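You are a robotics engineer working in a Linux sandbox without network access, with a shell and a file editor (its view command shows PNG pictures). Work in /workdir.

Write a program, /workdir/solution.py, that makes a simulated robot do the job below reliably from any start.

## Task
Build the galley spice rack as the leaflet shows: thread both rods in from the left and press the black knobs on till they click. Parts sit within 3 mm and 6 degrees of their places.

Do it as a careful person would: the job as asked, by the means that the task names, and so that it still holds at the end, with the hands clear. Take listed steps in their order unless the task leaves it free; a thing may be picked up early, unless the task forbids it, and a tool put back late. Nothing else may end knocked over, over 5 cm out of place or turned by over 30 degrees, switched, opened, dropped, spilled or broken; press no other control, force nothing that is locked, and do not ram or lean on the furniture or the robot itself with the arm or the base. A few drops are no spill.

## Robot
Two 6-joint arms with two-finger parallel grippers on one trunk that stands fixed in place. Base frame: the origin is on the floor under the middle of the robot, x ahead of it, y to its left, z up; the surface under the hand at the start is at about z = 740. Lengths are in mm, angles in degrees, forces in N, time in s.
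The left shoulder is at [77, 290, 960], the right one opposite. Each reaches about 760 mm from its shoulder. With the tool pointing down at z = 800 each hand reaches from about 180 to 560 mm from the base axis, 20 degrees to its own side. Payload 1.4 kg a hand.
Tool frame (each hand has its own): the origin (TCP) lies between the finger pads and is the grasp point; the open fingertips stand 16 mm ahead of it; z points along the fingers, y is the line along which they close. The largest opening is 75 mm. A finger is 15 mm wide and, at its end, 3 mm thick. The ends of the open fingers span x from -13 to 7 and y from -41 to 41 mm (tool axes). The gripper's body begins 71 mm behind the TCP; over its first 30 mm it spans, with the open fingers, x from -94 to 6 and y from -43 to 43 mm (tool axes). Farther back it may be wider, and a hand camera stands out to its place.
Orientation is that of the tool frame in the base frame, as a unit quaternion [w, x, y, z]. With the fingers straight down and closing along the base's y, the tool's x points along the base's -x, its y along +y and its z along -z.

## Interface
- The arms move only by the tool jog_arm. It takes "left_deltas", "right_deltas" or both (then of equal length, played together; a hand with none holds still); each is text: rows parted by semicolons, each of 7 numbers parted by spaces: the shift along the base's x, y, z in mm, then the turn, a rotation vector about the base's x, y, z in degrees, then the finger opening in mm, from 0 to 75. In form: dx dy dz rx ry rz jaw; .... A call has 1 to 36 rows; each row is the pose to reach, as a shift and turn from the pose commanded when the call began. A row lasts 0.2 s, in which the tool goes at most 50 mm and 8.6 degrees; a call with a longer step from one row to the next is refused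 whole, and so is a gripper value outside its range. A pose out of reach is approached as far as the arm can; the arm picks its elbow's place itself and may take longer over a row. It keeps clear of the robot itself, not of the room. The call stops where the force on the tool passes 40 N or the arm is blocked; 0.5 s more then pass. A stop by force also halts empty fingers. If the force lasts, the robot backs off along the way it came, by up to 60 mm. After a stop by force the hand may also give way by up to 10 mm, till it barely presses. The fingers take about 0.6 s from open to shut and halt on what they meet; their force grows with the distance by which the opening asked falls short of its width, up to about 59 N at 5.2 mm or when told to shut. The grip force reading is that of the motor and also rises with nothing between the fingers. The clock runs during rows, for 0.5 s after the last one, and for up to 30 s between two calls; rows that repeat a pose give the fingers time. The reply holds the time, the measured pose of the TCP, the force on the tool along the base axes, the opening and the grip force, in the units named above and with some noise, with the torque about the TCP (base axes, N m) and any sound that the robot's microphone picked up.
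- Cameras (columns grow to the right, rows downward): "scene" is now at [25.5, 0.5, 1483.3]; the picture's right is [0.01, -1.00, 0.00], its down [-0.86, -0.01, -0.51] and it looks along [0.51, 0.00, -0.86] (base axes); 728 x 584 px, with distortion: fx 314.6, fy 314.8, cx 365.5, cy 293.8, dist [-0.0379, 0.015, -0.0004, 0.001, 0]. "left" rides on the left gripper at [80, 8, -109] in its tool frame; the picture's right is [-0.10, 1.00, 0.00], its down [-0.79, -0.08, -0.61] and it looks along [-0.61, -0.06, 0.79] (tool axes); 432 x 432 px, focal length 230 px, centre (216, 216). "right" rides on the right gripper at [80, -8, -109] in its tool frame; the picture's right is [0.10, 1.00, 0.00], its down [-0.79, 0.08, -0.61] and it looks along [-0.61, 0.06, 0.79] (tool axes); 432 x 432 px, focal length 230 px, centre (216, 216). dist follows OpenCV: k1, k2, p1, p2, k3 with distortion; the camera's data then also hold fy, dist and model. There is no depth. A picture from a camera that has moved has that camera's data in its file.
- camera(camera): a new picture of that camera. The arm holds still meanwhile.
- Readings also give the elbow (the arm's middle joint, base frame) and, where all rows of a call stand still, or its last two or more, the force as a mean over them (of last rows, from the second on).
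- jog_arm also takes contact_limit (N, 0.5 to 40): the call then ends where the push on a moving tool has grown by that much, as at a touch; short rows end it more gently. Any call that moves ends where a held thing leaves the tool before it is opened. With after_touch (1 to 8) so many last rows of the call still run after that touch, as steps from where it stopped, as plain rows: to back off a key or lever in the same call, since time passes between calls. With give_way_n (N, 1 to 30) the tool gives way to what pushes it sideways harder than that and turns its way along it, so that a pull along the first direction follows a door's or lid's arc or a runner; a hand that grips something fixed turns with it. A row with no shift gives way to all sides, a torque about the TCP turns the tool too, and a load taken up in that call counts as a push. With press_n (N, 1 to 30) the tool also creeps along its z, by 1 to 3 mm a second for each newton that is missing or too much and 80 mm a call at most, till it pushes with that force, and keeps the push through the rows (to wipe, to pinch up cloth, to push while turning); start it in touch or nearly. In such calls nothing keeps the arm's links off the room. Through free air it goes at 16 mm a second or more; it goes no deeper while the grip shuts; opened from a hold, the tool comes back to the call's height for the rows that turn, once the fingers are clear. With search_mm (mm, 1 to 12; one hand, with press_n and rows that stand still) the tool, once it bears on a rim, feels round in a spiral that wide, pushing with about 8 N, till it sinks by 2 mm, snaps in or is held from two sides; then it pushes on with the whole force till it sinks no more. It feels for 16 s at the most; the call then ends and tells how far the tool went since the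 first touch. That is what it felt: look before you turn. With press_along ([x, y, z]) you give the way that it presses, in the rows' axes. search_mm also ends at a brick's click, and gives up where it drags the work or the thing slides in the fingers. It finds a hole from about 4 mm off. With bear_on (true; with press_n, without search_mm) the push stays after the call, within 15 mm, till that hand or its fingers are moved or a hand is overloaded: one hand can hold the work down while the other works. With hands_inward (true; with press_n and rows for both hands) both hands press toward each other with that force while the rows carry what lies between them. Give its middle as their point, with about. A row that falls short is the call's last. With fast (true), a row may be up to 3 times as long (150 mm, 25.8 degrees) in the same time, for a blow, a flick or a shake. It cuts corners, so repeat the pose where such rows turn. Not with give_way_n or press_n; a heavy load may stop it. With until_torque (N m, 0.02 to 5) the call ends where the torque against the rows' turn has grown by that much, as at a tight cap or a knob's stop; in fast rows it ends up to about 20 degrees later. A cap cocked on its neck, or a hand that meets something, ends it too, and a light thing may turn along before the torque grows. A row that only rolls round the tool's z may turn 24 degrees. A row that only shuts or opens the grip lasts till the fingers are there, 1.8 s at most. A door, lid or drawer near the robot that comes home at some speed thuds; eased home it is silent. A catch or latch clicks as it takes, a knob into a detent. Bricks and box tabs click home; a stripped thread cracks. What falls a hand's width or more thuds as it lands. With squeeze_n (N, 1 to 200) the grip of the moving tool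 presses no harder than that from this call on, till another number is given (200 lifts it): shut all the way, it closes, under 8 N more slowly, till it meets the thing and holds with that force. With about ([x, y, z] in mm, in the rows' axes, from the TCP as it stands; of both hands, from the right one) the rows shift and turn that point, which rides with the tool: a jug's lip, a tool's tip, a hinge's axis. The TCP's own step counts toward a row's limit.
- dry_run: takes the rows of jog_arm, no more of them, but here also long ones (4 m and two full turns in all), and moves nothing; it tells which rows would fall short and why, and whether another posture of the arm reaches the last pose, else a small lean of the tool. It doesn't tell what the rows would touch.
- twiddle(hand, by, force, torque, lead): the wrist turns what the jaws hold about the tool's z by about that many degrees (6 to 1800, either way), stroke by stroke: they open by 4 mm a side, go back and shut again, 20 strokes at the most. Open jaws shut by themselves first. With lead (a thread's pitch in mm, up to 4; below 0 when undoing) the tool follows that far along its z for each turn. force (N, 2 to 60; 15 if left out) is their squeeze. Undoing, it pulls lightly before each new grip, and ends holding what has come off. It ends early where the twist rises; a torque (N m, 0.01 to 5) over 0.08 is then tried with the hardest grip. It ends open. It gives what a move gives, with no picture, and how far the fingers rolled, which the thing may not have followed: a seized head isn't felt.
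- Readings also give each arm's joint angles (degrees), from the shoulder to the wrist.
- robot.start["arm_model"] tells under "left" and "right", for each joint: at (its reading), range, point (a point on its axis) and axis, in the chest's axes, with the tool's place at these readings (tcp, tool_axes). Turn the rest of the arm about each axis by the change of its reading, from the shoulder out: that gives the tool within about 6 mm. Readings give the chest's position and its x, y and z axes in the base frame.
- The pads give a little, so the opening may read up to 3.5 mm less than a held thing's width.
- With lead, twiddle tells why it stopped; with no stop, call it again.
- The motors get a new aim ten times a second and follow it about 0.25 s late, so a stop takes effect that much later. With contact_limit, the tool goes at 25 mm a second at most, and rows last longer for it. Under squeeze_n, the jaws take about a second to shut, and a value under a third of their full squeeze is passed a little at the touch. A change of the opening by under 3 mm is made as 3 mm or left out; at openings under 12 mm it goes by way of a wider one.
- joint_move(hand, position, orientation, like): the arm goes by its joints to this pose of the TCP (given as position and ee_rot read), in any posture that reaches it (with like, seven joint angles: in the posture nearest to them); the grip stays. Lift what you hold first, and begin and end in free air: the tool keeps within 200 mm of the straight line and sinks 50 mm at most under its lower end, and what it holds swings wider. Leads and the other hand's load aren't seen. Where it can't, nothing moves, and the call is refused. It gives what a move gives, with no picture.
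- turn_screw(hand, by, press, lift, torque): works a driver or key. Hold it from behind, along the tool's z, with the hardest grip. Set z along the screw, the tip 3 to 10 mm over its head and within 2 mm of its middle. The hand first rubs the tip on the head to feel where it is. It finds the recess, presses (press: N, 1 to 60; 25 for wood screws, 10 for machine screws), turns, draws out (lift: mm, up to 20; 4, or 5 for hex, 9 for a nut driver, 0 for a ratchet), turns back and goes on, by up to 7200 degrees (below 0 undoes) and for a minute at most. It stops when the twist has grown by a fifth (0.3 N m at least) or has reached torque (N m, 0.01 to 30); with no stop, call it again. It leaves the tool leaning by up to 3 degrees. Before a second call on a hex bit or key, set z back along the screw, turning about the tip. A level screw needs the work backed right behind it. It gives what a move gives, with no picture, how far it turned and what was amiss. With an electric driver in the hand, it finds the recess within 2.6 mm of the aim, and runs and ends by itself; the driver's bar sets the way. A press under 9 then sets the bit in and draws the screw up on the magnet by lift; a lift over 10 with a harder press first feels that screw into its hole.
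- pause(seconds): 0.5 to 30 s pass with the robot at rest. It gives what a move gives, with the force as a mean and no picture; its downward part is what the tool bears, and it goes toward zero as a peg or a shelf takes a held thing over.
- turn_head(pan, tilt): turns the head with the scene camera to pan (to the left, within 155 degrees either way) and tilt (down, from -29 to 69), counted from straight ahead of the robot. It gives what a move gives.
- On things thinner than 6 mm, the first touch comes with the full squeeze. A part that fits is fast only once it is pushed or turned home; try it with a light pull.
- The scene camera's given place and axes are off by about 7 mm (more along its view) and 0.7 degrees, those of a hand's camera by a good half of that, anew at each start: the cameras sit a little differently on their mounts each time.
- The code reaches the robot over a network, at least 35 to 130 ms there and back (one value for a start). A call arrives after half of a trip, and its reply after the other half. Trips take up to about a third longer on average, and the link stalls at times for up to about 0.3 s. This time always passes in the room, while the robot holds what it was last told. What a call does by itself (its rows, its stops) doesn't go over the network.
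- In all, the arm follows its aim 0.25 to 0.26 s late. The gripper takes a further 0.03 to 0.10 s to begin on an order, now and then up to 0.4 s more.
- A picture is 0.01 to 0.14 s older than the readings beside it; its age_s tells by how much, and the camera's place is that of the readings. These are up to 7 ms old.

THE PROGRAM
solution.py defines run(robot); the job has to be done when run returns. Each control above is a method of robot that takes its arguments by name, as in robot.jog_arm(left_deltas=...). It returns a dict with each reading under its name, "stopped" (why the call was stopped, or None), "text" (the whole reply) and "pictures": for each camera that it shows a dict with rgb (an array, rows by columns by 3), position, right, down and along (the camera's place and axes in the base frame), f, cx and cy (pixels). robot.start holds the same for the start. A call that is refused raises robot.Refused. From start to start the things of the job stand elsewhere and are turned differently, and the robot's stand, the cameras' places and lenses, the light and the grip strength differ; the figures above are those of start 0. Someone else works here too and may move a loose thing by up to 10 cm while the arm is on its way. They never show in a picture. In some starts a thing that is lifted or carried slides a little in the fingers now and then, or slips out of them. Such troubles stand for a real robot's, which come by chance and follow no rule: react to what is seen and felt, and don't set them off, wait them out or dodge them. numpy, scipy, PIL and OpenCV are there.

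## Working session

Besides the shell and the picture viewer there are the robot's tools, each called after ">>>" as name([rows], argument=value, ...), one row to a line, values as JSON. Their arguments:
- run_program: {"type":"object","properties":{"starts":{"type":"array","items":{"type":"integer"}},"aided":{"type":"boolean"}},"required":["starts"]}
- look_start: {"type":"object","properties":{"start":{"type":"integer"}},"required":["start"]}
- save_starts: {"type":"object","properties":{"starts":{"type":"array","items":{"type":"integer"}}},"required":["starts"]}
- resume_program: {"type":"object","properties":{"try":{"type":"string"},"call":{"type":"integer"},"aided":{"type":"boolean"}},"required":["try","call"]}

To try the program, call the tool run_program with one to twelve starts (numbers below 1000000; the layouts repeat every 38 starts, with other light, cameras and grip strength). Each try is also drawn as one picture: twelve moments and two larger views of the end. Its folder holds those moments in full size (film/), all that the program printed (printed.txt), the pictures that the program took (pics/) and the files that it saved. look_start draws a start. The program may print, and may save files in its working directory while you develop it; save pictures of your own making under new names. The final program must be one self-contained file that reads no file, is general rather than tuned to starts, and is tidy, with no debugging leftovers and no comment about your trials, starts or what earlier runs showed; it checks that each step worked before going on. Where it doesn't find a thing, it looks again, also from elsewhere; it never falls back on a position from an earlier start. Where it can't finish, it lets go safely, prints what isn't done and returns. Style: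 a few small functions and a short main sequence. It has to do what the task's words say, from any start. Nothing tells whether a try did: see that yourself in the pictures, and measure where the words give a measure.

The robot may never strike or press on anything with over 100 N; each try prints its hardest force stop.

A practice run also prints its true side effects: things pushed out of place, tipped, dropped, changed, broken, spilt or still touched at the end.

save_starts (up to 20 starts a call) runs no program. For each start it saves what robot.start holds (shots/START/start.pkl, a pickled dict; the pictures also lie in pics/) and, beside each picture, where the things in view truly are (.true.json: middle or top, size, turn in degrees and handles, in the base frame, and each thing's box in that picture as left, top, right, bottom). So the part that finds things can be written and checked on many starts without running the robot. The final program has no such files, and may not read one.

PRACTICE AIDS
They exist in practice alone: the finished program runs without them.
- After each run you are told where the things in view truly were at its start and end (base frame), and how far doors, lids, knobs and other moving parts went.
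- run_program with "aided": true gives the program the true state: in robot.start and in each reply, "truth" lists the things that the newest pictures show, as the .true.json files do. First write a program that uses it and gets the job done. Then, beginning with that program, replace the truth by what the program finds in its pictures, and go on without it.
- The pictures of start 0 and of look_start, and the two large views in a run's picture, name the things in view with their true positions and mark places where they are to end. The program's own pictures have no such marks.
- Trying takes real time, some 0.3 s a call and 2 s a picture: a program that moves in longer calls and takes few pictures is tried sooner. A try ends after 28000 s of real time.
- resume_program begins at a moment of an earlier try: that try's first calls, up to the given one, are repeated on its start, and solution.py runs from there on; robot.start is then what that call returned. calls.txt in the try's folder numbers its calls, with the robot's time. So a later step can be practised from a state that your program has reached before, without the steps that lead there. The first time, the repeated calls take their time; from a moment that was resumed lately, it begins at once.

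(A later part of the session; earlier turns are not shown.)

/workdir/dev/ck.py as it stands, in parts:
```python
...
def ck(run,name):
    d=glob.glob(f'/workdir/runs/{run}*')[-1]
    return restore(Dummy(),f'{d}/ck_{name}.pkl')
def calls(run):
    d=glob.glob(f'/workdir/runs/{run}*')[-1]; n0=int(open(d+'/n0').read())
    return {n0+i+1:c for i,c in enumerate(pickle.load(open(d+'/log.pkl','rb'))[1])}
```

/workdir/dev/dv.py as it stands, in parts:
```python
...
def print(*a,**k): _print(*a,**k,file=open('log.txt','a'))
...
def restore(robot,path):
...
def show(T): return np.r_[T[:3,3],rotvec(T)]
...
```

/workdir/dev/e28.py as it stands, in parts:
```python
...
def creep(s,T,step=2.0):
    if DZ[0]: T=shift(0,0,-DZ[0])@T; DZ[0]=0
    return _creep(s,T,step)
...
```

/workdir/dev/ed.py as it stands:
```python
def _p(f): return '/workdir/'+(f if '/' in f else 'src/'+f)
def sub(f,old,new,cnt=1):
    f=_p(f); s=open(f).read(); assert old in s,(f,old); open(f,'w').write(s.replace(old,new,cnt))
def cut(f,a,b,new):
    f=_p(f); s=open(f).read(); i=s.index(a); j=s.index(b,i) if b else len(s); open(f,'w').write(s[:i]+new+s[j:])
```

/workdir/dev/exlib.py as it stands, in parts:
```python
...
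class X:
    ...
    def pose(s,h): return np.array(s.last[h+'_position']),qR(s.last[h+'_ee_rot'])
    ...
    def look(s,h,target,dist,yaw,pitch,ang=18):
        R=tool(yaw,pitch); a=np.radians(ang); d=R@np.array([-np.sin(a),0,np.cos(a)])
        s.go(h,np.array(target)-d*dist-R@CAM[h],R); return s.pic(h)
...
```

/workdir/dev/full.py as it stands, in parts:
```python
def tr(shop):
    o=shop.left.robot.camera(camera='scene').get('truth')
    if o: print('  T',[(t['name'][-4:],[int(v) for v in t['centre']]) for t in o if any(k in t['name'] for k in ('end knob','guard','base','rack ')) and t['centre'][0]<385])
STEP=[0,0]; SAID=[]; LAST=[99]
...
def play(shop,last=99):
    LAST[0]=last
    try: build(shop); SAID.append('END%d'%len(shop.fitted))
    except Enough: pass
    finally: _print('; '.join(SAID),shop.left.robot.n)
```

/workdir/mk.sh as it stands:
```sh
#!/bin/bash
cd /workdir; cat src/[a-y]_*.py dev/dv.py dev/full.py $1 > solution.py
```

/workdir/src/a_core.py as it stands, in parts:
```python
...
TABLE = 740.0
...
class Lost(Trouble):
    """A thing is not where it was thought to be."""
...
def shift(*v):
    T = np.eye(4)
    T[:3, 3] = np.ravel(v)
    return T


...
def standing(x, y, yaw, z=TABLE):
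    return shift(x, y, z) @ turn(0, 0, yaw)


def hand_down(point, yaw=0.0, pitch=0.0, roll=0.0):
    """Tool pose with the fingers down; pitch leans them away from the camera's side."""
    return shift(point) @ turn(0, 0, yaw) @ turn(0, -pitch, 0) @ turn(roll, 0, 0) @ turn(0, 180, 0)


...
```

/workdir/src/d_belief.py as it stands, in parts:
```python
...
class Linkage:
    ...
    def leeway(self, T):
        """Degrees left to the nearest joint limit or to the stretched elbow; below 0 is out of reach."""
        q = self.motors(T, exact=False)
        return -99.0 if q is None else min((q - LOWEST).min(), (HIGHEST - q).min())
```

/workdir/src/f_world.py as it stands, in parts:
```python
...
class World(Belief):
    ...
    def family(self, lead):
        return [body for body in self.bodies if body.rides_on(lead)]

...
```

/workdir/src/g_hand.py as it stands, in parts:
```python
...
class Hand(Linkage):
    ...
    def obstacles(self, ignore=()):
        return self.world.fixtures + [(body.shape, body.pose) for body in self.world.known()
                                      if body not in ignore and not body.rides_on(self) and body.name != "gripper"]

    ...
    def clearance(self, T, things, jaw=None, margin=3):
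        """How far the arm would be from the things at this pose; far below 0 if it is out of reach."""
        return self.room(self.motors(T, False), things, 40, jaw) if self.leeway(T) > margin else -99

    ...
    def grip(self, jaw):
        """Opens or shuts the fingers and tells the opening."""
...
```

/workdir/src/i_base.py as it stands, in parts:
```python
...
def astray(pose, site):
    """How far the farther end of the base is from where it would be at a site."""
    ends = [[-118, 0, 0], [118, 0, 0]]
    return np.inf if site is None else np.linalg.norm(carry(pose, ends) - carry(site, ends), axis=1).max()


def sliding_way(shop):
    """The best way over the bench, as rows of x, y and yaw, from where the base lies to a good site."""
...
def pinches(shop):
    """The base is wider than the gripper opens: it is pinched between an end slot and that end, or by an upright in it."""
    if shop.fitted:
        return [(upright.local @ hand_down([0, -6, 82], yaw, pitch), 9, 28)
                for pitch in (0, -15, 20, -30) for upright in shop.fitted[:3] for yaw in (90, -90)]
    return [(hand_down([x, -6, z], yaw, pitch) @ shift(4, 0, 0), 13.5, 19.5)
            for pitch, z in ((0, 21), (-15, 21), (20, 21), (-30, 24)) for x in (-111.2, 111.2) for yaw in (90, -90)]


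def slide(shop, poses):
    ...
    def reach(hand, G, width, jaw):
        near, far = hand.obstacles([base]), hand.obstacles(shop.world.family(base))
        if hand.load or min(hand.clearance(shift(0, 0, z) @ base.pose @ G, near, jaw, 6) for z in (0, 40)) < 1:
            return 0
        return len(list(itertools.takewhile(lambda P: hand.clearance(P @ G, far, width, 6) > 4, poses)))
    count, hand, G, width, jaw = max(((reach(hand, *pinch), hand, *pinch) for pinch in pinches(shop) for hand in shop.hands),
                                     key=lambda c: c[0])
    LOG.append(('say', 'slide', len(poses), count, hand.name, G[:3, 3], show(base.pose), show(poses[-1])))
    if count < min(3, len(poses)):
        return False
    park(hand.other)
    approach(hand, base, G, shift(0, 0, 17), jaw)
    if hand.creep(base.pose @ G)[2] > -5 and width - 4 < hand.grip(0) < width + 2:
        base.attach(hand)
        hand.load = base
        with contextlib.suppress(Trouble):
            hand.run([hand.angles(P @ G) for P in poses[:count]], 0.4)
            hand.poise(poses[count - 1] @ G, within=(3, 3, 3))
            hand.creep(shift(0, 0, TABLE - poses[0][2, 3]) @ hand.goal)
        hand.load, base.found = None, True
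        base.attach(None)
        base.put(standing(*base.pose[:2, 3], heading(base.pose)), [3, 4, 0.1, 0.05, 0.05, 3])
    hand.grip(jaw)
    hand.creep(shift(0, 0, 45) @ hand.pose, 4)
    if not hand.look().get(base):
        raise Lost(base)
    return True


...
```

```bash
cd /workdir && cut -c1-330 runs/093_start32/log.txt | head -70; grep -h "BIAS\|^!!" runs/093_start{1,13,18}/log.txt
```

```text
    search base[((0.21), (0.23), 104), ((0.2), (0.22), 103)]
    search base[((0.83), (0.89), 145), ((0.83), (0.89), 145), ((0.82), (0.88), 144), ((0.78), (0.83), 140)]
    search rod rest[((0.27), (0.3), 114), ((0.26), (0.28), 110), ((0.19), (0.21), 74), ((0.15), (0.16), 122)]
    search rod rest[((0.3), (0.33), 103), ((0.29), (0.32), 104), ((0.26), (0.28), 108), ((0.26), (0.28), 108)]
    search rod rest[((0.6), (0.67), 87), ((0.6), (0.67), 88), ((0.6), (0.67), 88), ((0.31), (0.37), 54)]
    search knob[((0.69), (0.93), 28), ((0.66), (0.92), 25), ((0.61), (0.84), 26), ((0.3), (0.42), 25)]
    search knob[((0.68), (0.87), 34), ((0.65), (0.86), 31), ((0.65), (0.87), 29), ((0.21), (0.28), 30)]
    search upright holder[((0.47), (0.5), 163)]
    search upright holder[((0.13), (0.14), 152), ((0.1), (0.11), 175)]
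    search upright holder[((0.75), (0.78), 241), ((0.75), (0.78), 243), ((0.75), (0.78), 243), ((0.54), (0.56), 236)]
    search board holder[((0.44), (0.46), 168), ((0.26), (0.28), 153), ((0.25), (0.27), 189), ((0.21), (0.22), 196)]
    search board holder[((0.77), (0.81), 206), ((0.77), (0.8), 206), ((0.53), (0.56), 158), ((0.52), (0.56), 164)]
  look 99 l [nudged 0 999 knob 0.68 0.76 [ 0.3  -2.69  0.06 -0.01  0.    0.07]]
== 0 at call 101 t=224.0 cpu=36
[slide 12 12 right [111.2   -9.46  26.  ] [ 242.49 -169.44  739.98   -0.02   -0.01  -95.69] [ 350. -140.  744.   -0.   -0. -105.]]
  look 104 r [nudged 0 999 base 0.03 0.73 [-10.62 -27.82  -0.73  -0.21  -0.05  -0.81]]
[slide 12 0 left [-111.2  -10.    21. ] [ 216.42 -156.99  739.98   -0.02   -0.01  -96.62] [ 350. -140.  744.   -0.   -0. -105.]] [take upright left -65.65 0 [   0.     -6.     66.   -124.72  124.72    5.45]]
  look 128 l [nudged 0 999 rod rest 0.49 0.6 [ 1.39  4.15  0.2   0.01 -0.02 -0.01]]
[regrip -1000.0]
!! 1 @128: the upright can't be handed over
== 1x0 at call 128 t=283.5 cpu=49
[slide 12 5 right [-111.2    -9.46   26.  ] [ 216.32 -156.88  739.98   -0.02   -0.01  -96.54] [ 350. -140.  744.    0.    0.  -90.]]
!! 1 @133: the base is not where it was
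== 1x1 at call 133 t=300.5 cpu=54
    search base[((0.63), (0.67), 202), ((0.63), (0.66), 202), ((0.63), (0.66), 202), ((0.63), (0.66), 202)]
[slide 13 0 left [-111.2  -10.    21. ] [ 203.28 -257.58  740.01    0.      0.    -96.83] [ 360.  -140.   744.    -0.    -0.   -97.5]] [regrip -1000.0]
!! 1 @148: the upright can't be handed over
== 1x2 at call 148 t=325.1 cpu=63
[slide 13 0 left [-111.2  -10.    21. ] [ 203.28 -257.58  740.01    0.      0.    -96.83] [ 360.  -140.   744.    -0.    -0.   -97.5]] [regrip -1000.0]
!! 1 @148: the upright can't be handed over
== 1x3 at call 148 t=325.1 cpu=68
[slide 13 0 left [-111.2  -10.    21. ] [ 203.28 -257.58  740.01    0.      0.    -96.83] [ 360.  -140.   744.    -0.    -0.   -97.5]] [regrip -1000.0]
!! 1 @148: the upright can't be handed over
== 1x4 at call 148 t=325.1 cpu=72
[slide 13 0 left [-111.2  -10.    21. ] [ 203.28 -257.58  740.01    0.      0.    -96.83] [ 360.  -140.   744.    -0.    -0.   -97.5]] [regrip -1000.0]
!! 1 @148: the upright can't be handed over
== 1x5 at call 148 t=325.1 cpu=77
[slide 13 0 left [-111.2  -10.    21. ] [ 203.28 -257.58  740.01    0.      0.    -96.83] [ 360.  -140.   744.    -0.    -0.   -97.5]] [regrip -1000.0]
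!! 1 @148: the upright can't be handed over
== 1x6 at call 148 t=325.1 cpu=81
[slide 13 0 left [-111.2  -10.    21. ] [ 203.28 -257.58  740.01    0.      0.    -96.83] [ 360.  -140.   744.    -0.    -0.   -97.5]] [regrip -1000.0]
!! 1 @148: the upright can't be handed over
== 1x7 at call 148 t=325.1 cpu=85
[slide 13 0 left [-111.2  -10.    21. ] [ 203.28 -257.58  740.01    0.      0.    -96.83] [ 360.  -140.   744.    -0.    -0.   -97.5]] [regrip -1000.0]
!! 1 @148: the upright can't be handed over
== 1x8 at call 148 t=325.1 cpu=90
[slide 13 0 left [-111.2  -10.    21. ] [ 203.28 -257.58  740.01    0.      0.    -96.83] [ 360.  -140.   744.    -0.    -0.   -97.5]] [regrip -1000.0]
!! 1 @148: the upright can't be handed over
== 1x9 at call 148 t=325.1 cpu=94
[slide 13 0 left [-111.2  -10.    21. ] [ 203.28 -257.58  740.01    0.      0.    -96.83] [ 360.  -140.   744.    -0.    -0.   -97.5]] [regrip -1000.0]
!! 1 @148: the upright can't be handed over
== 1x10 at call 148 t=325.1 cpu=99
[slide 13 0 left [-111.2  -10.    21. ] [ 203.28 -257.58  740.01    0.      0.    -96.83] [ 360.  -140.   744.    -0.    -0.   -97.5]] [regrip -1000.0]
!! 1 @148: the upright can't be handed over
== 1x11 at call 148 t=325.1 cpu=103
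[slide 13 0 left [-111.2  -10.    21. ] [ 203.28 -257.58  740.01    0.      0.    -96.83] [ 360.  -140.   744.    -0.    -0.   -97.5]] [regrip -1000.0]
!! 1 @148: the upright can't be handed over
== 1x12 at call 148 t=325.1 cpu=108
[slide 13 0 left [-111.2  -10.    21. ] [ 203.28 -257.58  740.01    0.      0.    -96.83] [ 360.  -140.   744.    -0.    -0.   -97.5]] [regrip -1000.0]
!! 1 @148: the upright can't be handed over
== 1x13 at call 148 t=325.1 cpu=113
== 1 at call 148 t=325.1 cpu=113
Stopped: the upright can't be handed over. Not done: set an upright, set an upright, set an upright, slide in the back board, thread a rod, push the rod home, thread a rod, push the rod home, press a knob on, press a knob on
!! 2 @159: the upright is not where it was
== 2x0 at call 159 t=383.6 cpu=114
  look 165 r [nudged 0 999 knob 0.66 0.81 [ 2.07  1.2  -0.02  0.   -0.01  0.03]]
    search upright[((0.63), (0.76), 71), ((0.62), (0.75), 76), ((0.62), (0.75), 76), ((0.62), (0.75), 71)]
  T [('base', [203, -261, 749]), ('ight', [324, -192, 744]), ('knob', [346, -361, 750])]
BIAS -3.0347406057710375 1.054643447944273
BIAS -0.38186494620789263 4.600458324730872
BIAS -1.8816670667150086 2.565164162256072
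BIAS -3.6592540069109845 1.8554713312575362
BIAS -2.081479648567053 -3.652435814444269
BIAS -3.9480280822671716 2.418625484681372
```

View /workdir/runs/093_start32/film.png

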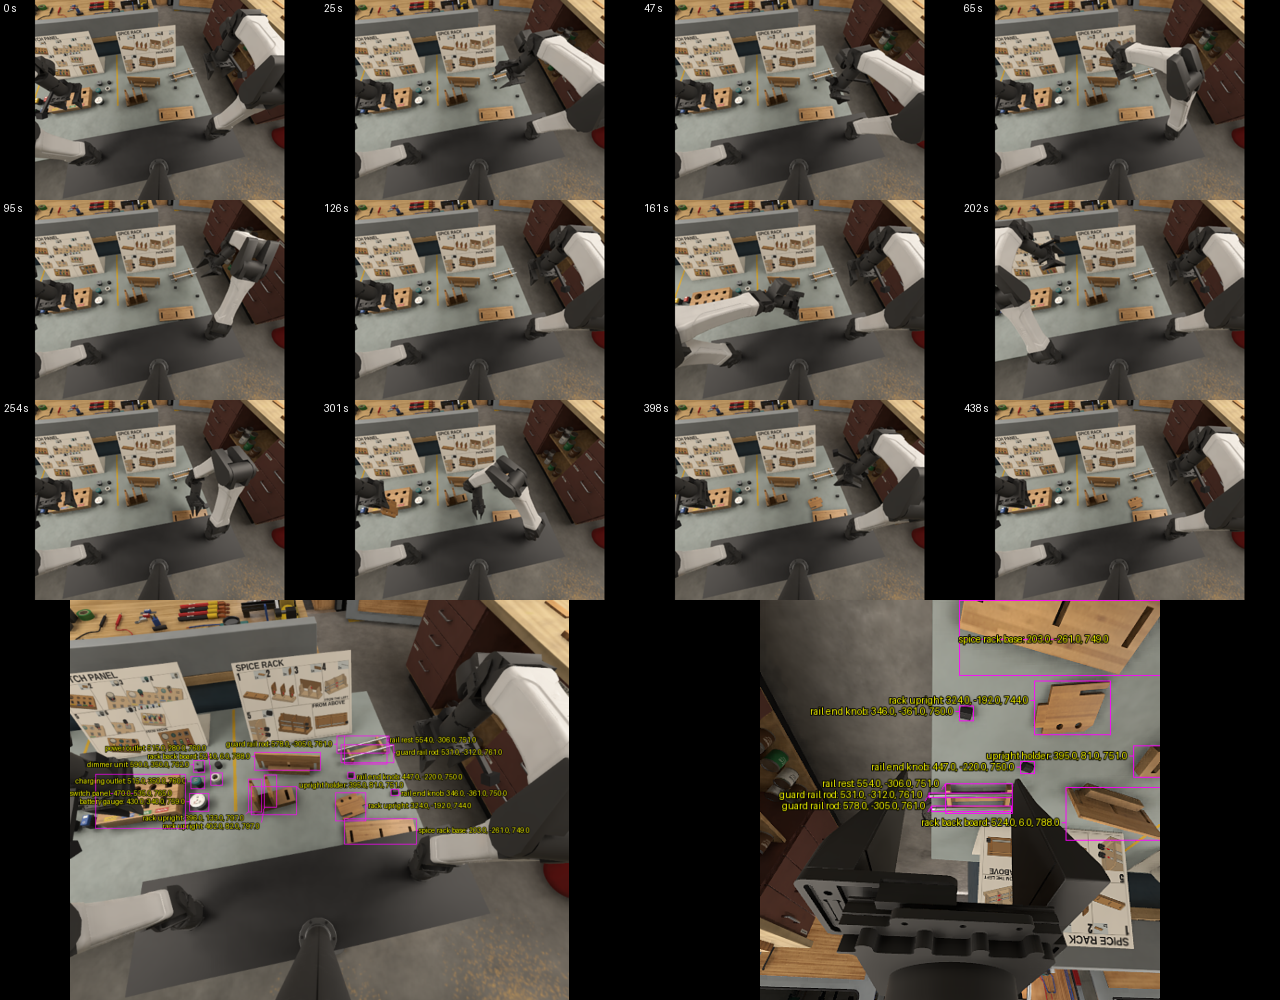

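```bash
cd /workdir && cat dev/ck.py; cat src/a_core.py | sed -n 60,165p; sed -n 1,161p src/b_shapes.py | grep -v "^$" | sed -n 50,140p
```

```text
# offline: load a checkpoint with a dummy robot
exec(open('/workdir/dev/lk.py').read())
class Dummy:
    n=0; n0=0
    def dry_run(s,**k): return {'text':'ok'}
def ck(run,name):
    d=glob.glob(f'/workdir/runs/{run}*')[-1]
    return restore(Dummy(),f'{d}/ck_{name}.pkl')
def calls(run):
    d=glob.glob(f'/workdir/runs/{run}*')[-1]; n0=int(open(d+'/n0').read())
    return {n0+i+1:c for i,c in enumerate(pickle.load(open(d+'/log.pkl','rb'))[1])}
    T[:3] = np.column_stack([x, y, z, origin])
    return T


def inv(T):
    out = np.eye(4)
    out[:3, :3] = T[:3, :3].T
    out[:3, 3] = -T[:3, 3] @ T[:3, :3]
    return out


def carry(T, points):
    return np.asarray(points, float) @ T[:3, :3].T + T[:3, 3]


def rotvec(T):
    return np.degrees(Rotation.from_matrix(T[:3, :3]).as_rotvec())


def nudge(step):
    return shift(step[:3]) @ turn(step[3:])


def step_of(T):
    return np.r_[T[:3, 3], rotvec(T)]


def twists(T):
    """Shifts along and turns about the axes of a frame, as motions about the base's origin (6 x 6)."""
    R = T[:3, :3]
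    return np.block([[R, np.cross(T[:3, 3], R.T).T * np.pi / 180], [np.zeros((3, 3)), R]])


def gap(A, B):
    """Shift and turn, in base axes, that lead from pose A to pose B."""
    return np.r_[B[:3, 3] - A[:3, 3], rotvec(B[:3, :3] @ A[:3, :3].T)]


def moved(T, step):
    """The pose after a shift and a turn about its own origin, both in base axes."""
    out = turn(step[3:6]) @ T
    out[:3, 3] = T[:3, 3] + step[:3]
    return out


def heading(T):
    return np.degrees(np.arctan2(T[1, 0], T[0, 0]))


def wrap(angle):
    return (angle + 180) % 360 - 180


def standing(x, y, yaw, z=TABLE):
    return shift(x, y, z) @ turn(0, 0, yaw)


def hand_down(point, yaw=0.0, pitch=0.0, roll=0.0):
    """Tool pose with the fingers down; pitch leans them away from the camera's side."""
    return shift(point) @ turn(0, 0, yaw) @ turn(0, -pitch, 0) @ turn(roll, 0, 0) @ turn(0, 180, 0)


# ---------------------------------------------------------------- kinematics

SIDES = {"left": 1, "right": -1}
LINKS = np.array([[0, 0, 0], [20, 0, 0], [0, 0, 264], [245, 0, 60], [74, 0, 0], [0, 0, 0]], float)
AXES = np.array([EZ, EY, EY, EY, EZ, EX])
FLANGE = frame(-EZ, EY, EX, [166.3, 0, -44])
LOWEST = np.array([-120, -88, -62, -88, -88, -118])
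HIGHEST = np.array([120, 118, 85, 88, 88, 118])
MASSES = np.array([0, 1.5, 1.0, 0.45, 0.4, 0.75])
CENTRES = np.array([[0, 0, 0], [0, 0, 132], [122, 0, 30], [50, 0, 20], [20, 0, 0], [80, 0, -15]])


def chain(side, q):
    """Frames of the six joints, then of the tool."""
    T, frames = shift(60, 300 * side, 960), []
    for link, axis, angle in zip(LINKS, AXES, q):
        T = T @ shift(link) @ turn(axis * angle)
        frames.append(T)
    return frames + [T @ FLANGE]


def joints_for(side, T):
    """Joint angles for a tool pose, or None where it is beyond the arm's length."""
    wrist = T @ inv(FLANGE)
    x, y, z = wrist[:3, 3] - [60, 300 * side, 960]
    swing = np.arctan2(y, x)
    M = (turn(0, 0, -np.degrees(swing)) @ wrist)[:3, :3]
    slope = np.arctan2(-M[2, 0], M[0, 0])
    out, up = np.hypot(x, y) - 20 - 74 * np.cos(slope), z + 74 * np.sin(slope)
    span, fore = np.hypot(out, up), np.hypot(245, 60)
    if not 20 < span < 264 + fore:
        return None
    shoulder = np.arctan2(out, up) - np.arccos((264 ** 2 + span ** 2 - fore ** 2) / (528 * span))
    forearm = np.arctan2(264 * np.cos(shoulder) - up, out - 264 * np.sin(shoulder)) + np.arctan2(60, 245)
    return wrap(np.degrees([swing, shoulder, forearm - shoulder, slope - forearm,
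                            np.arcsin(np.clip(M[1, 0], -1, 1)), np.arctan2(-M[1, 2], M[1, 1])]))


def weight_torques(frames):
    """What the arm's own weight puts on each joint, in N m."""
    frames = np.array(frames[:6])
    moments = np.einsum("kij,kj->ki", frames, np.c_[CENTRES, np.ones(6)])[:, :3] * MASSES[:, None]
    levers = moments[::-1].cumsum(0)[::-1] - frames[:, :3, 3] * MASSES[::-1].cumsum()[::-1, None]
    return (np.cross(levers, -9.81e-3 * EZ) * np.einsum("kij,kj->ki", frames[:, :3, :3], AXES)).sum(1)
        rows = np.array(self.rows).reshape(-1, 14)
        self.points, self.tangents, self.face1, self.face2 = (rows[:, k:k + 3] for k in (0, 3, 6, 9))
        self.lengths, self.smooth = rows[:, 12], rows[:, 13] > 0
        self.corners = np.vstack([corners for _, corners in self.blocks])
        self.low, self.high = self.corners.min(0), self.corners.max(0)
        self.middle = (self.low + self.high) / 2
        self.probes = np.vstack([self.corners, self.points[::3]] + [spanned(c) for _, c in self.blocks if not self.rows])
        return self
def base_shape():
    """x along it, y toward its back, origin under its middle."""
    shape = Shape("wood").prism(oblong(-118, 118, -44, 44), 0, 18)
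    for x in SLOTS:
        shape.hole(oblong(x - 4.5, x + 4.5, -26, 14), 0, 18, ends=(0, 1))
    return shape.done()
def upright_shape():
    """Axes as the base's, origin at the height of its shoulders."""
    front = [(24.2, 82), (23, 85), (-29, 85), (-41, 73)]
    back = [(41, 0), (41, 85), (33, 85), (31.8, 82)]
    outline = [(-41, 0), (-26, 0), (-26, -16), (14, -16), (14, 0), *back, (31.8, 45), (24.2, 45), *front]
    pieces = [[(-41, 0), (24.2, 0), *front], oblong(0, 41, 0, 45), [(31.8, 0), *back], oblong(-26, 14, -16, 5)]
    shape = Shape("wood").prism(outline, -4.5, 4.5, ALONG_X, pieces=pieces)
    for z in (28, 60):
        shape.hole(ring(5.5, -28, z, 16), -4.5, 4.5, ALONG_X)
    return shape.done()
def board_shape():
    notch = [(-7.1, 0), (-5.1, 4), (-5.1, 45), (5.1, 45), (5.1, 4), (7.1, 0)]
    outline = [(-118, 0), *[(x + u, v) for x in SLOTS for u, v in notch], (118, 0), (118, 85), (-118, 85)]
    tabs = [(-118, -105.1), (-94.9, -5.1), (5.1, 94.9), (105.1, 118)]
    pieces = [oblong(-118, 118, 45, 85)] + [oblong(a, b, 0, 85) for a, b in tabs]
    return Shape("wood").prism(outline, -3.5, 3.5, ALONG_Y, pieces=pieces).done()
def rod_shape():
    """x from the head to the tip, origin in its middle."""
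    shape = Shape("steel").prism(ring(9), -113.5, -108.5, ALONG_X, sides="smooth")
    shape.prism(ring(4.8), -108.5, 102, ALONG_X, ends=(0, 1), sides="smooth")
    shape.prism(ring(2.8), 102, 111, ALONG_X, ends=(0, 0), sides="smooth")
    return shape.prism(ring(1.5, n=12), 111, 113.5, ALONG_X, ends=(0, 1), sides=None).done()
def knob_shape():
    """x out of its bore, origin in its middle."""
    shape = Shape("black", 2.0).prism(ring(10.1, n=8), -10, 10, ALONG_X)
    return shape.hole(ring(3.2, n=12), -10, 10, ALONG_X, ends=(0, 1)).done()
def grooved(shape, half, height, grooves, floor, lo, hi):
    """Adds a bar along x with grooves (from y, to y) in its top."""
    top = [p for a, b in grooves[::-1] for p in ((b, height), (b, floor), (a, floor), (a, height))]
    walls = np.reshape([-half, *np.ravel(grooves), half], (-1, 2))
    pieces = [oblong(-half, half, 0, floor)] + [oblong(a, b, 0, height) for a, b in walls]
    return shape.prism([(-half, 0), (half, 0), (half, height), *top, (-half, height)], lo, hi, ALONG_X, pieces=pieces)
def rest_shape():
    shape = Shape("wood").prism(oblong(-15, 15, 0, 6), -65, 65, ALONG_X, ends=(0, 0))
    for x in (-70, 70):
        grooved(shape, 40, 22, [(-30, -18), (18, 30)], 16, x - 5, x + 5)
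    return shape.done()
FINGER = [(-64, -60, 28), (-50, -48, 23.8), (-11, -25.8, 7.6), (16, -6.8, 2.8)]
@functools.lru_cache(None)
def gripper_shape(opening):
    """In tool axes. FINGER lists sections of a finger: z, x of its back edge, thickness."""
    shape = Shape("black", 2.0)
    for side in (-1, 1):
        cuts = [raised(oblong(x, 6.8, *sorted([side * opening / 2, side * (opening / 2 + t)])), z) for z, x, t in FINGER]
        for low, high in zip(cuts, cuts[1:]):
            shape.block(np.r_[low, high])
        shape.loft(cuts[2], cuts[3], EZ, (0, 1), "sharp")
    half = max(48, opening / 2 + 30)
    return shape.box((-94, 9), (-half, half), (-101, -62)).box((-80, 5), (-38, 38), (-200, -101)).done()
BASE, UPRIGHT, BOARD, ROD, KNOB = base_shape(), upright_shape(), board_shape(), rod_shape(), knob_shape()
FLAT = {UPRIGHT: [turn(0, 90, 0), turn(0, -90, 0)], BOARD: [turn(90, 0, 0), turn(-90, 0, 0)]}
UPRIGHT_HOLDER = Shape("wood").prism(oblong(-75, 75, -30, 30), 0, 23).done()
BOARD_HOLDER = grooved(Shape("wood"), 25, 24, [(-4.5, 4.5)], 6, -80, 80).done()
ROD_REST = rest_shape()
CAMERA = Shape("black").box((-25, 25), (-25, 60), (-32, 4)).done()
WRIST = Shape("black").box((-35, 105), (-38, 38), (-38, 45)).box((38, 110), (-35, 35), (0, 102)).done()
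FOREARM = Shape("black").box((0, 250), (-38, 38), (10, 95)).done()
```

```bash
cd /workdir && cat > dev/q17.py <<'E'
exec(open('/workdir/dev/ck.py').read())
for name in ('1x0','1x3'):
  shop=ck('093_start32',name); base=shop.base; print(show(base.pose))
  for h in shop.hands:
    h.load=None
    near=h.obstacles([base])
    for x in (-111.2,111.2):
      for yaw in (90,-90):
        out=[]
        for pitch,z in ((35,24),(20,21),(0,21),(-15,21),(-30,24),(-45,26)):
            G=hand_down([x,-6,z],yaw,pitch)@shift(4,0,0)
            r=[(h.leeway(shift(0,0,u)@base.pose@G),h.clearance(shift(0,0,u)@base.pose@G,near,19.5,-99) if h.leeway(shift(0,0,u)@base.pose@G)>-60 else -99) for u in (0,40)]
            out.append('%d:%.0f/%.0f'%(pitch,*np.min(r,0)))
        print(h.name,x,yaw,*out)
E
python3 dev/q17.py; python3 - <<'E'
exec(open('/workdir/dev/ck.py').read())
C=calls('093_start32')
for k in range(102,116):
    n,a,o=C[k]; print(k,n,o['t'],o['right_position'],o['right_gripper_width'],o['stopped'],[ (t['centre']) for t in o.get('truth',[]) if 'base' in t['name']])
for k in range(129,136):
    n,a,o=C[k]; print(k,n,o['t'],o['right_position'],o['right_gripper_width'],o['stopped'],[ (t['centre']) for t in o.get('truth',[]) if 'base' in t['name']])
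E
```

```text
[ 216.32 -156.88  739.98   -0.02   -0.01  -96.54]
left -111.2 90 35:46/-41 20:53/-41 0:41/-41 -15:27/-24 -30:11/3 -45:-9/6
left -111.2 -90 35:-12/2 20:-3/-15 0:7/-41 -15:12/-32 -30:17/-40 -45:20/-62
left 111.2 90 35:-99/-99 20:-99/-99 0:-99/-99 -15:-99/-99 -30:-99/-99 -45:-99/-99
left 111.2 -90 35:-99/-99 20:-99/-99 0:-99/-99 -15:-99/-99 -30:-99/-99 -45:-99/-99
right -111.2 90 35:40/-41 20:44/-41 0:51/-39 -15:41/-27 -30:29/-3 -45:15/6
right -111.2 -90 35:-16/5 20:-5/-13 0:7/-33 -15:15/-36 -30:22/-41 -45:30/-60
right 111.2 90 35:-10/-72 20:1/-60 0:19/-58 -15:32/-38 -30:36/-16 -45:23/6
right 111.2 -90 35:-53/-13 20:-48/-31 0:-37/-44 -15:-21/-68 -30:-99/-99 -45:-7/-72
[ 203.28 -257.58  740.01    0.      0.    -96.83]
left -111.2 90 35:41/-41 20:41/-41 0:25/-41 -15:8/-24 -30:-99/-99 -45:-99/-99
left -111.2 -90 35:-9/-3 20:4/-26 0:12/-41 -15:17/-32 -30:20/-49 -45:23/-66
left 111.2 90 35:-99/-99 20:-99/-99 0:-99/-99 -15:-99/-99 -30:-99/-99 -45:-99/-99
left 111.2 -90 35:-99/-99 20:-99/-99 0:-99/-99 -15:-99/-99 -30:-99/-99 -45:-99/-99
right -111.2 90 35:15/-41 20:21/-41 0:34/-38 -15:45/-35 -30:34/-5 -45:21/6
right -111.2 -90 35:-29/0 20:-18/-24 0:-3/-33 -15:9/-37 -30:15/-41 -45:18/-59
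right 111.2 90 35:-10/-70 20:2/-48 0:19/-41 -15:32/-36 -30:36/-19 -45:24/6
right 111.2 -90 35:-47/-26 20:-42/-27 0:-30/-45 -15:-14/-67 -30:-13/-74 -45:-6/-70Traceback (most recent call last):
  File "<stdin>", line 4, in <module>
KeyError: 't'
```

```bash
cd /workdir && python3 - <<'E'
exec(open('dev/ed.py').read())
sub('src/i_base.py','((0, 21), (-15, 21), (20, 21), (-30, 24))','((0, 21), (-15, 21), (20, 21), (-30, 24), (-42, 25))')
E
python3 - <<'E'
exec(open('/workdir/dev/ck.py').read())
C=calls('093_start32')
for k in [*range(102,116),*range(129,136)]:
    n,a,o=C[k]; print(k,n,o.get('t'),o.get('right_position'),o.get('right_gripper_width'),o.get('stopped'),[ (t['centre']) for t in o.get('truth',[]) if 'base' in t['name']], [l[:140] for l in o['text'].split('\n') if 'reach' in l][:1])
E
cat dev/e27.py
```

```text
102 dry_run None None None None [[241.0, -174.0, 749.0]] ['every row is in reach']
103 jog_arm 231.5 [216.6, -284.8, 799.0] 20.0 None [[203.0, -261.0, 749.0]] []
104 camera None None None None [[203.0, -261.0, 749.0]] []
105 jog_arm 234.2 [188.4, -271.9, 781.7] 20.0 None [[203.0, -261.0, 749.0]] []
106 jog_arm 235.8 [195.1, -270.5, 781.7] 20.0 None [[203.0, -261.0, 749.0]] []
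107 jog_arm 237.4 [188.1, -271.4, 783.3] 20.0 None [[203.0, -261.0, 749.0]] []
108 camera None None None None [[203.0, -261.0, 749.0]] []
109 jog_arm 239.2 [191.9, -271.5, 782.9] 20.0 None [[203.0, -261.0, 749.0]] []
110 jog_arm 240.8 [190.9, -271.6, 782.8] 20.0 None [[203.0, -261.0, 749.0]] []
111 jog_arm 244.0 [190.2, -271.6, 774.9] 20.0 None [[203.0, -261.0, 749.0]] []
112 jog_arm 245.1 [190.2, -271.6, 774.9] 20.0 None [[203.0, -261.0, 749.0]] []
113 jog_arm 248.9 [191.9, -271.6, 820.6] 20.0 None [[203.0, -261.0, 749.0]] []
114 camera None None None None [[203.0, -261.0, 749.0]] []
115 dry_run None None None None [[203.0, -261.0, 749.0]] ['every row is in reach']
129 dry_run None None None None [[203.0, -261.0, 749.0]] ['every row is in reach']
130 jog_arm 291.2 [279.1, -378.3, 1015.8] 20.0 None [[203.0, -261.0, 749.0]] []
131 dry_run None None None None [[203.0, -261.0, 749.0]] ['every row is in reach']
132 jog_arm 300.5 [218.7, -46.6, 801.0] 20.0 None [[203.0, -261.0, 749.0]] []
133 camera None None None None [[203.0, -261.0, 749.0]] []
134 dry_run None None None None [[203.0, -261.0, 749.0]] ['every row is in reach']
135 jog_arm 304.8 [241.1, -200.2, 945.7] 20.0 None [[203.0, -261.0, 749.0]] []
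def main(robot):
    LOUD[:]=[0]; shop=restore(robot,'/workdir/runs/086_start27/ck_4x1.pkl')
    recover(shop,[Trouble('x')]); print('fitted',len(shop.fitted),truth(shop,'rack ')); play(shop,4)
```

```bash
cd /workdir && python3 - <<'E'
exec(open('dev/ed.py').read())
sub('src/i_base.py','''    if hand.creep(base.pose @ G)[2] > -5 and width - 4 < hand.grip(0) < width + 2:
''','''    pinched = hand.creep(base.pose @ G)[2] > -5 and width - 4 < hand.grip(0) < width + 2
    if pinched:
''')
sub('src/i_base.py','''    if not hand.look().get(base):
        raise Lost(base)
    return True''','''    if not (hand.look().get(base) and pinched):
        raise Lost(base)
    return True''')
E
cat > dev/e31.py <<'E'
def main(robot):
    LOUD[:]=[0,'say']; shop=restore(robot,'/workdir/runs/093_start32/ck_1x3.pkl'); STEP[0]=0
    play(shop,3); tr(shop)
E
./mk.sh dev/e31.py
```

```text
(no output)
```

>>> resume_program(try="093_start32", call=148, aided=true)

```text
start 32: the program ran to its end; ended at 430 s after 24 calls; force stops 0; side effects: none; picture: runs/094_start32/film.png
truly, at the start (base frame, mm): spice rack base middle [241.0, -174.0, 749.0], turned -96.0 degrees; rack upright middle [396.0, 133.0, 797.0], turned -84.0 degrees; rack upright middle [402.0, 82.0, 797.0], turned -84.0 degrees; rack upright middle [407.0, 30.0, 797.0], turned -84.0 degrees; rack back board middle [524.0, 6.0, 788.0], turned -104.0 degrees; guard rail rod middle [531.0, -312.0, 761.0], turned -82.0 degrees; guard rail rod middle [578.0, -305.0, 761.0], turned -82.0 degrees; rail end knob middle [447.0, -220.0, 750.0], turned 73.0 degrees; rail end knob middle [346.0, -361.0, 750.0], turned 83.0 degrees; battery gauge middle [430.0, 340.0, 759.0], turned -90.0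 degrees; charging outlet middle [515.0, 350.0, 760.0], turned -90.0 degrees; switch panel middle [470.0, 535.0, 765.0], turned -90.0 degrees; power outlet middle [515.0, 280.0, 760.0], turned -90.0 degrees; dimmer unit middle [590.0, 350.0, 762.0], turned -90.0 degrees; dimmer knob middle [590.0, 280.0, 750.0], turned -90.0 degrees; upright holder middle [395.0, 81.0, 751.0], turned -84.0 degrees
truly, at the end (base frame, mm): spice rack base middle [203.0, -261.0, 749.0], turned -97.0 degrees; rack upright middle [396.0, 133.0, 797.0], turned -84.0 degrees; rack upright middle [402.0, 82.0, 797.0], turned -84.0 degrees; rack upright middle [325.0, -190.0, 744.0], turned 2.0 degrees; rack back board middle [524.0, 6.0, 788.0], turned -104.0 degrees; guard rail rod middle [531.0, -312.0, 761.0], turned -82.0 degrees; guard rail rod middle [578.0, -305.0, 761.0], turned -82.0 degrees; rail end knob middle [447.0, -220.0, 750.0], turned 73.0 degrees; rail end knob middle [346.0, -361.0, 750.0], turned 83.0 degrees; battery gauge middle [430.0, 340.0, 759.0], turned -90.0 degrees; charging outlet middle [515.0, 350.0, 760.0], turned -90.0 degrees; switch panel middle [470.0, 535.0, 765.0], turned -90.0 degrees; power outlet middle [515.0, 280.0, 760.0], turned -90.0 degrees; rail rest middle [554.0, -306.0, 751.0], turned -82.0 degrees; dimmer unit middle [590.0, 350.0, 762.0], turned -90.0 degrees; upright holder middle [395.0, 81.0, 751.0], turned -84.0 degrees
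1@148:upright can't be handed ov; 1@148:upright can't be handed ov; 1@148:upright can't be handed ov; 1@148:upright can't be handed ov; +; +; +; +; +; +; +; +; +; +; 2@160:upright is not where it wa; END0 171
```

```bash
cd /workdir && head -3 runs/094_start32/log.txt | cut -c1-300; cat > dev/q17.py <<'E'
exec(open('/workdir/dev/ck.py').read())
shop=ck('093_start32','1x3'); base=shop.base
way=sliding_way(shop); print(way)
poses=[standing(*r,TABLE+4) for r in way]
h=shop.right
for G,w,jaw in pinches(shop):
    near, far = h.obstacles([base]), h.obstacles(shop.world.family(base))
    c=[h.clearance(shift(0, 0, z) @ base.pose @ G, near, jaw, 6) for z in (0, 40)]
    if min(c)>-8: print(show(G),c,[round(h.clearance(P@G,far,w,6)) for P in poses])
E
python3 dev/q17.py
```

```text
[slide 13 2 right [-111.2    -8.97   27.68] [ 203.28 -257.58  740.01    0.      0.    -96.83] [ 360.  -140.   744.    -0.    -0.   -97.5]] [regrip -1000.0]
!! 1 @148: the upright can't be handed over
== 1x0 at call 148 t=325.1 cpu=5
[[ 203.28 -257.58  -96.83]
 [ 237.76 -249.19  -97.28]
 [ 260.   -240.    -97.5 ]
 [ 270.   -230.   -100.  ]
 [ 280.   -220.   -102.5 ]
 [ 290.   -210.   -107.5 ]
 [ 300.   -200.   -110.  ]
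 [ 310.   -190.   -112.5 ]
 [ 320.   -180.   -112.5 ]
 [ 330.   -170.   -112.5 ]
 [ 340.   -160.   -110.  ]
 [ 350.   -150.   -105.  ]
 [ 360.   -140.    -97.5 ]]
[-111.2    -9.46   26.    110.4  -110.4    29.58] [np.float64(-4.647136477591403), np.float64(19.342112104079547)] [-4, 13, 13, 11, 2, -9, -9, -5, -2, -2, -3, -2, -99]
[-111.2    -8.97   27.68  102.8  -102.8    39.46] [np.float64(10.820628011420922), np.float64(25.681996589658297)] [15, 14, -5, -15, -23, -16, -14, -12, -99, -99, -99, -99, -99]
[ 111.2    -8.97   27.68  102.8  -102.8    39.46] [np.float64(0.11865150349942155), np.float64(12.653496716309263)] [0, 8, -2, -2, 0, -3, -3, -2, 1, 6, 15, 13, -99]
```

```bash
cd /workdir && python3 - <<'E'
exec(open('dev/ed.py').read())
sub('src/i_base.py','''    if count < min(3, len(poses)):''','''    if count < len(poses) and astray(base.pose, poses[max(count - 1, 0)]) < 16:''')
E
./mk.sh dev/e31.py
```

```text
(no output)
```

>>> resume_program(try="093_start32", call=148, aided=true)

```text
start 32: the program ran to its end; ended at 688 s after 159 calls; force stops 0; side effects: none; picture: runs/095_start32/film.png
truly, at the start (base frame, mm): spice rack base middle [241.0, -174.0, 749.0], turned -96.0 degrees; rack upright middle [396.0, 133.0, 797.0], turned -84.0 degrees; rack upright middle [402.0, 82.0, 797.0], turned -84.0 degrees; rack upright middle [407.0, 30.0, 797.0], turned -84.0 degrees; rack back board middle [524.0, 6.0, 788.0], turned -104.0 degrees; guard rail rod middle [531.0, -312.0, 761.0], turned -82.0 degrees; guard rail rod middle [578.0, -305.0, 761.0], turned -82.0 degrees; rail end knob middle [447.0, -220.0, 750.0], turned 73.0 degrees; rail end knob middle [346.0, -361.0, 750.0], turned 83.0 degrees; battery gauge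 middle [430.0, 340.0, 759.0], turned -90.0 degrees; charging outlet middle [515.0, 350.0, 760.0], turned -90.0 degrees; switch panel middle [470.0, 535.0, 765.0], turned -90.0 degrees; power outlet middle [515.0, 280.0, 760.0], turned -90.0 degrees; dimmer unit middle [590.0, 350.0, 762.0], turned -90.0 degrees; dimmer knob middle [590.0, 280.0, 750.0], turned -90.0 degrees; upright holder middle [395.0, 81.0, 751.0], turned -84.0 degrees
truly, at the end (base frame, mm): spice rack base middle [302.0, 78.0, 749.0], turned -82.0 degrees; rack upright middle [396.0, 133.0, 797.0], turned -84.0 degrees; rack upright middle [402.0, 82.0, 797.0], turned -84.0 degrees; rack upright middle [326.0, -190.0, 744.0], turned 1.0 degrees; rack back board middle [524.0, 6.0, 788.0], turned -104.0 degrees; guard rail rod middle [531.0, -312.0, 761.0], turned -82.0 degrees; guard rail rod middle [578.0, -305.0, 761.0], turned -82.0 degrees; rail end knob middle [447.0, -220.0, 750.0], turned 73.0 degrees; rail end knob middle [346.0, -361.0, 750.0], turned 83.0 degrees; battery gauge middle [430.0, 340.0, 759.0], turned -90.0 degrees; charging outlet middle [515.0, 350.0, 760.0], turned -90.0 degrees; switch panel middle [470.0, 535.0, 765.0], turned -90.0 degrees; power outlet middle [515.0, 280.0, 760.0], turned -90.0 degrees; rail rest middle [554.0, -306.0, 751.0], turned -82.0 degrees; dimmer unit middle [590.0, 350.0, 762.0], turned -90.0 degrees; upright holder middle [395.0, 81.0, 751.0], turned -84.0 degrees
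1@198:upright can't be handed ov; 1@200:upright can't be handed ov; 1@200:upright can't be handed ov; 1@219:upright can't be handed ov; +; +; +; +; +; +; +; +; +; +; 2@294:upright is not where it wa; END0 306
```

```bash
cd /workdir && grep -v "^==" runs/095_start32/log.txt | cut -c1-420 | head -24; cat src/j_plan.py
```

```text
[slide 13 2 right [-111.2    -8.97   27.68] [ 203.28 -257.58  740.01    0.      0.    -96.83] [ 360.  -140.   744.    -0.    -0.   -97.5]]
[slide 13 4 right [-111.2    -9.46   26.  ] [ 237.3  -247.47  740.01    0.      0.    -97.33] [ 360.  -140.   744.    -0.    -0.   -97.5]]
[slide 10 10 right [-111.2    -9.86   22.04] [ 271.05 -230.7   740.02    0.      0.    -99.22] [ 360.  -140.   744.    -0.    -0.   -97.5]]
[regrip -1000.0]
!! 1 @198: the upright can't be handed over
[regrip -1000.0]
!! 1 @200: the upright can't be handed over
[regrip -1000.0]
!! 1 @200: the upright can't be handed over
[slide 16 16 right [111.2 -10.   21. ] [ 362.57 -139.48  740.04    0.      0.    -97.1 ] [310.  -20.  744.    0.    0.  -82.5]]
[regrip 23.23]
!! 1 @219: the upright can't be handed over
[regrip 23.23]
!! 1 @221: the upright can't be handed over
[regrip 23.23]
!! 1 @221: the upright can't be handed over
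[slide 7 7 right [111.2   -9.86  22.04] [310.02 -19.37 740.03   0.01  -0.   -82.74] [290.  40. 744.   0.   0. -90.]]
[regrip 30.48]
!! 1 @239: the upright can't be handed over
[regrip 30.48]
!! 1 @241: the upright can't be handed over
[regrip 30.48]
!! 1 @241: the upright can't be handed over
[slide 15 15 right [111.2   -9.86  22.04] [290.51  40.61 740.01   0.     0.   -89.69] [ 330.  -100.   744.     0.     0.   -82.5]]


# ---------------------------------------------------------------- choosing how to hold a part

class Grip(collections.namedtuple("Grip", "pose lean width jaw cost fits detour")):
    """A tool pose in a part's frame. The tool may come with a lean; the part then turns as the fingers shut.
    With some grips the part can be fitted; detour is the cost of changing to another one."""

    @property
    def taken(self):
        return self.pose @ turn(self.lean, 0, 0)

    def twins(self, shape):
        return [self._replace(pose=twin @ self.pose) for twin in TWINS[shape]]


def spins(n):
    return [turn(360 * k / n, 0, 0) for k in range(n)]


def edge_grips(shape, tips, across, normal, width, jaw, detour):
    """Grips for a flat part that has fallen over: from either face, with the fingertips to both sides of a point."""
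    grips = [Grip(frame(np.cross(y, z), y, z, tip + (shape.high @ normal - spare) * z) @ turn(0, pitch, 0) @ shift(0, 0, -16),
                  0, width, jaw, 4 * spare + abs(pitch) / 2, False, detour)
             for tip in tips for y in (across, -across) for z in (normal, -normal) for pitch in (-20, 0, 20) for spare in (2.3, 3.8)]
    return [grip for grip in grips if separation([(gripper_shape(jaw), grip.pose)], [(shape, np.eye(4))]) > 1.5]


def upright_grips():
    """By its faces from the top. Fallen on an edge, from another side; fallen flat, across its tenon or the prong behind its slot."""
    from_top = [Grip(hand_down([0, -6, 66], yaw, pitch), lean, 9, 28, abs(pitch - 5) / 8 + abs(lean), True, 100)
                for yaw in (90, -90) for pitch in (-20, -10, -5, 0, 5, 10, 15, 20, 30) for lean in (0, -7, 7)]
    from_side = [Grip(shift(0, y, z) @ turn(side + pitch, 0, 0) @ hand_down([0, 0, 0], yaw), 0, 9, 28, abs(pitch) / 4, False, 100)
                 for y, z, side in ((-26, 12, 90), (26, 12, -90), (-6, 0, 180)) for yaw in (90, -90) for pitch in (-20, 0, 20)]
    return (from_top + from_side + edge_grips(UPRIGHT, [(0, -6, -10), (0, -6, -14)], EY, EX, 40, 52, 90)
            + edge_grips(UPRIGHT, [(0, 36.4, 70)], EY, EX, 9.2, 13, 120))


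def board_grips():
    """By its faces from the top; fallen over, across the tab at its end."""
    by_faces = [Grip(hand_down([x, 0, z], 0, pitch), lean, 7, 30, abs(pitch - 10) / 8 + abs(lean) * 0.6 + abs(x) / 20 + (z - 64) / 2,
                     abs(x) < 80, 25 - abs(x) / 20)
                for x in (-105, -70, -40, 40, 70, 105) for z in (64, 74) for pitch in (-20, 0, 15, 30, 45, 60, 70)
                for lean in range(-20, 21, 5)]
    return by_faces + edge_grips(BOARD, [(111.5, 0, 28)], EX, EY, 12.9, 19, 90)


def rod_grips():
    """Next to its head for threading. The fingertips stay farther back when it lies on the bench."""
    poses = [(x, back, hand_down([x, 0, 0], yaw, pitch) @ shift(0, 0, -back)) for x in (-92, -86, -40, 0, 30, 48, 90)
             for yaw in (0, 180) for back, pitch in [(11.5, 0), (12.5, -15), (12.5, 15)] + [(8, pitch) for pitch in range(-45, 46, 15)]]
    return [Grip(G, 0, 9.6, 22, abs(G[0, 2]) * 7 + (x == -86) + 5 * (back - 8), x < -50,
                 (20 + abs(x - 40) / 10 if x >= 0 else 45) + 20 * G[0, 2])
            for x, back, G in poses if separation([(gripper_shape(12), shift(-2, 0, 0) @ G)], [(ROD, np.eye(4))]) > 0.5]


def knob_grips():
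    """By its flats. Next to the other knob, by its ends; standing on an end, from above."""
    by_flats = [Grip(hand_down([x, 0, 0], yaw, pitch) @ shift(2, 0, -back), 0, 19, 38, abs(abs(pitch) - 35) / 4 + back - 11 - x, True, 25)
                for x in (-2, -6) for yaw in (0, 180) for pitch in range(-35, 36, 10) for back in (9, 11, 13)]
    ways = [*itertools.product((90, -90), (-20, 0, 20), [20]), *itertools.product((0, 180), (-55, 55), [19])]
    return by_flats + [Grip(hand_down([0, 0, 0], yaw, pitch) @ shift(0, 0, -12), 0, width, 34, 0, False, 60) for yaw, pitch, width in ways]


GRIPS = {UPRIGHT: upright_grips(), BOARD: board_grips(), ROD: rod_grips(), KNOB: knob_grips()}
TWINS = {UPRIGHT: [np.eye(4)], BOARD: [np.eye(4), turn(0, 0, 180)], ROD: spins(24), KNOB: spins(8)}
WAYS = {UPRIGHT: [(0, 0, 0), (0, 0, 35)], BOARD: [(0, 0, 0), (0, 0, 95)], ROD: [(-78, 0, 0), (-240, 0, 0)], KNOB: [(0, 0, 0), (-30, 0, 0)]}
NO_WAY = -1000.0


def ease(hand, poses, jaw, things, slack=0):
    """How well the empty hand can take these poses: far from its joints' limits and clear of things."""
    leeway = min(hand.leeway(T) for T in poses)
    room = hand.room(hand.motors(poses[0], False), things, 6, jaw, load=False) if leeway > 3 - slack / 2 else NO_WAY
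    return min(leeway, 22) + 2 * room - 20 * (room < 1.5) if room > 1.5 - slack else NO_WAY


def best_take(hand, part, grip, things, slack=0):
    """The best of a grip's twins to take a part with, after its ease."""
    def rated(twin):
        T = part.pose @ twin.taken
        return ease(hand, [T, T @ shift(0, 0, -45), shift(0, 0, 35) @ T], grip.jaw, things, slack) if T[2, 2] < 0 else NO_WAY
    return max(((rated(twin), twin) for twin in grip.twins(part.shape)), key=lambda c: c[0])


def best_fit(hand, shape, G, home, things):
    """The ease of the best of the like ways to bring a part home in this grip, and the part's pose for it."""
    def rated(P):
        poses = [home @ shift(way) @ inv(home) @ P @ G for way in WAYS[shape]]
        return ease(hand, poses, 20, things, 6 if hand.load else 3) if poses[0][2, 2] < 0 else NO_WAY
    return max(((rated(home @ twin), home @ twin) for twin in TWINS[shape]), key=lambda c: c[0])


def best_way(shop, part, home, fitters, slack):
    """The hand and the grip to take a part with: if possible one in which it can be brought home."""
    ways = []
    for hand in shop.hands:
        things, others = hand.obstacles(), hand.obstacles([part])
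        for grip in GRIPS[part.shape]:
            taking, twin = best_take(hand, part, grip, things, slack)
            fitting = NO_WAY
            if taking > NO_WAY and grip.fits and hand in fitters:
                fitting = best_fit(hand, part.shape, grip.pose, home, others)[0]
            direct, indirect = min(taking, fitting), taking - grip.detour
            ways.append((max(direct, indirect) - grip.cost + RANDOM.normal(0, 0.3), hand, twin._replace(fits=direct > indirect)))
    return max(ways, key=lambda way: way[0])


def hand_parts(hand, G, jaw):
    return [(gripper_shape(jaw), G), (CAMERA, G @ hand.camera.local)]


def meeting(giver, home):
    """A pose at which the giver can offer its part, and the grip with which the other hand takes it for fitting."""
    taker, part = giver.other, giver.load
    held, things = inv(part.local), taker.obstacles([part])
    grips = [twin for grip in GRIPS[part.shape]
             if grip.fits and not grip.lean and best_fit(taker, part.shape, grip.pose, home, things)[0] > 20
             for twin in grip.twins(part.shape)]
    grips = [grip._replace(jaw=36) for grip in grips
             if separation(hand_parts(taker, grip.pose, 36), hand_parts(giver, held, 36), 20) > 18]
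    offers = []
    for _ in range(12000 if grips else 0):
        grip = grips[RANDOM.integers(len(grips))]
        T = hand_down([0, 0, 0], *RANDOM.uniform([-140, -45, -60], [140, 80, 60]))
        T[:3, 3] = RANDOM.uniform([280, -130, 900], [460, 130, 1020]) - carry(T @ part.local, part.shape.middle)
        P = T @ part.local @ grip.pose
        leeway = giver.leeway(T) if P[2, 2] < 0.3 else 0
        if leeway > 8:
            leeway = min(leeway, taker.leeway(P), taker.leeway(P @ shift(0, 0, -80)), 25)
            if leeway > 8:
                offers.append((leeway - grip.cost - 12 * (P @ taker.camera.local)[2, 2], T, P, grip))
    best = (NO_WAY, None, None)
    for score, T, P, grip in sorted(offers, key=lambda offer: -offer[0])[:80]:
        own, other = giver.parts(giver.angles(T)), taker.parts(taker.angles(P), grip.jaw)
        apart = giver.apart(giver.angles(T), 55, taker.angles(P))
        if apart > 20 and separation(own + other, things, 30) > 25:
            best = max(best, (score + apart / 2, T, grip), key=lambda c: c[0])
    return best[1:]
```

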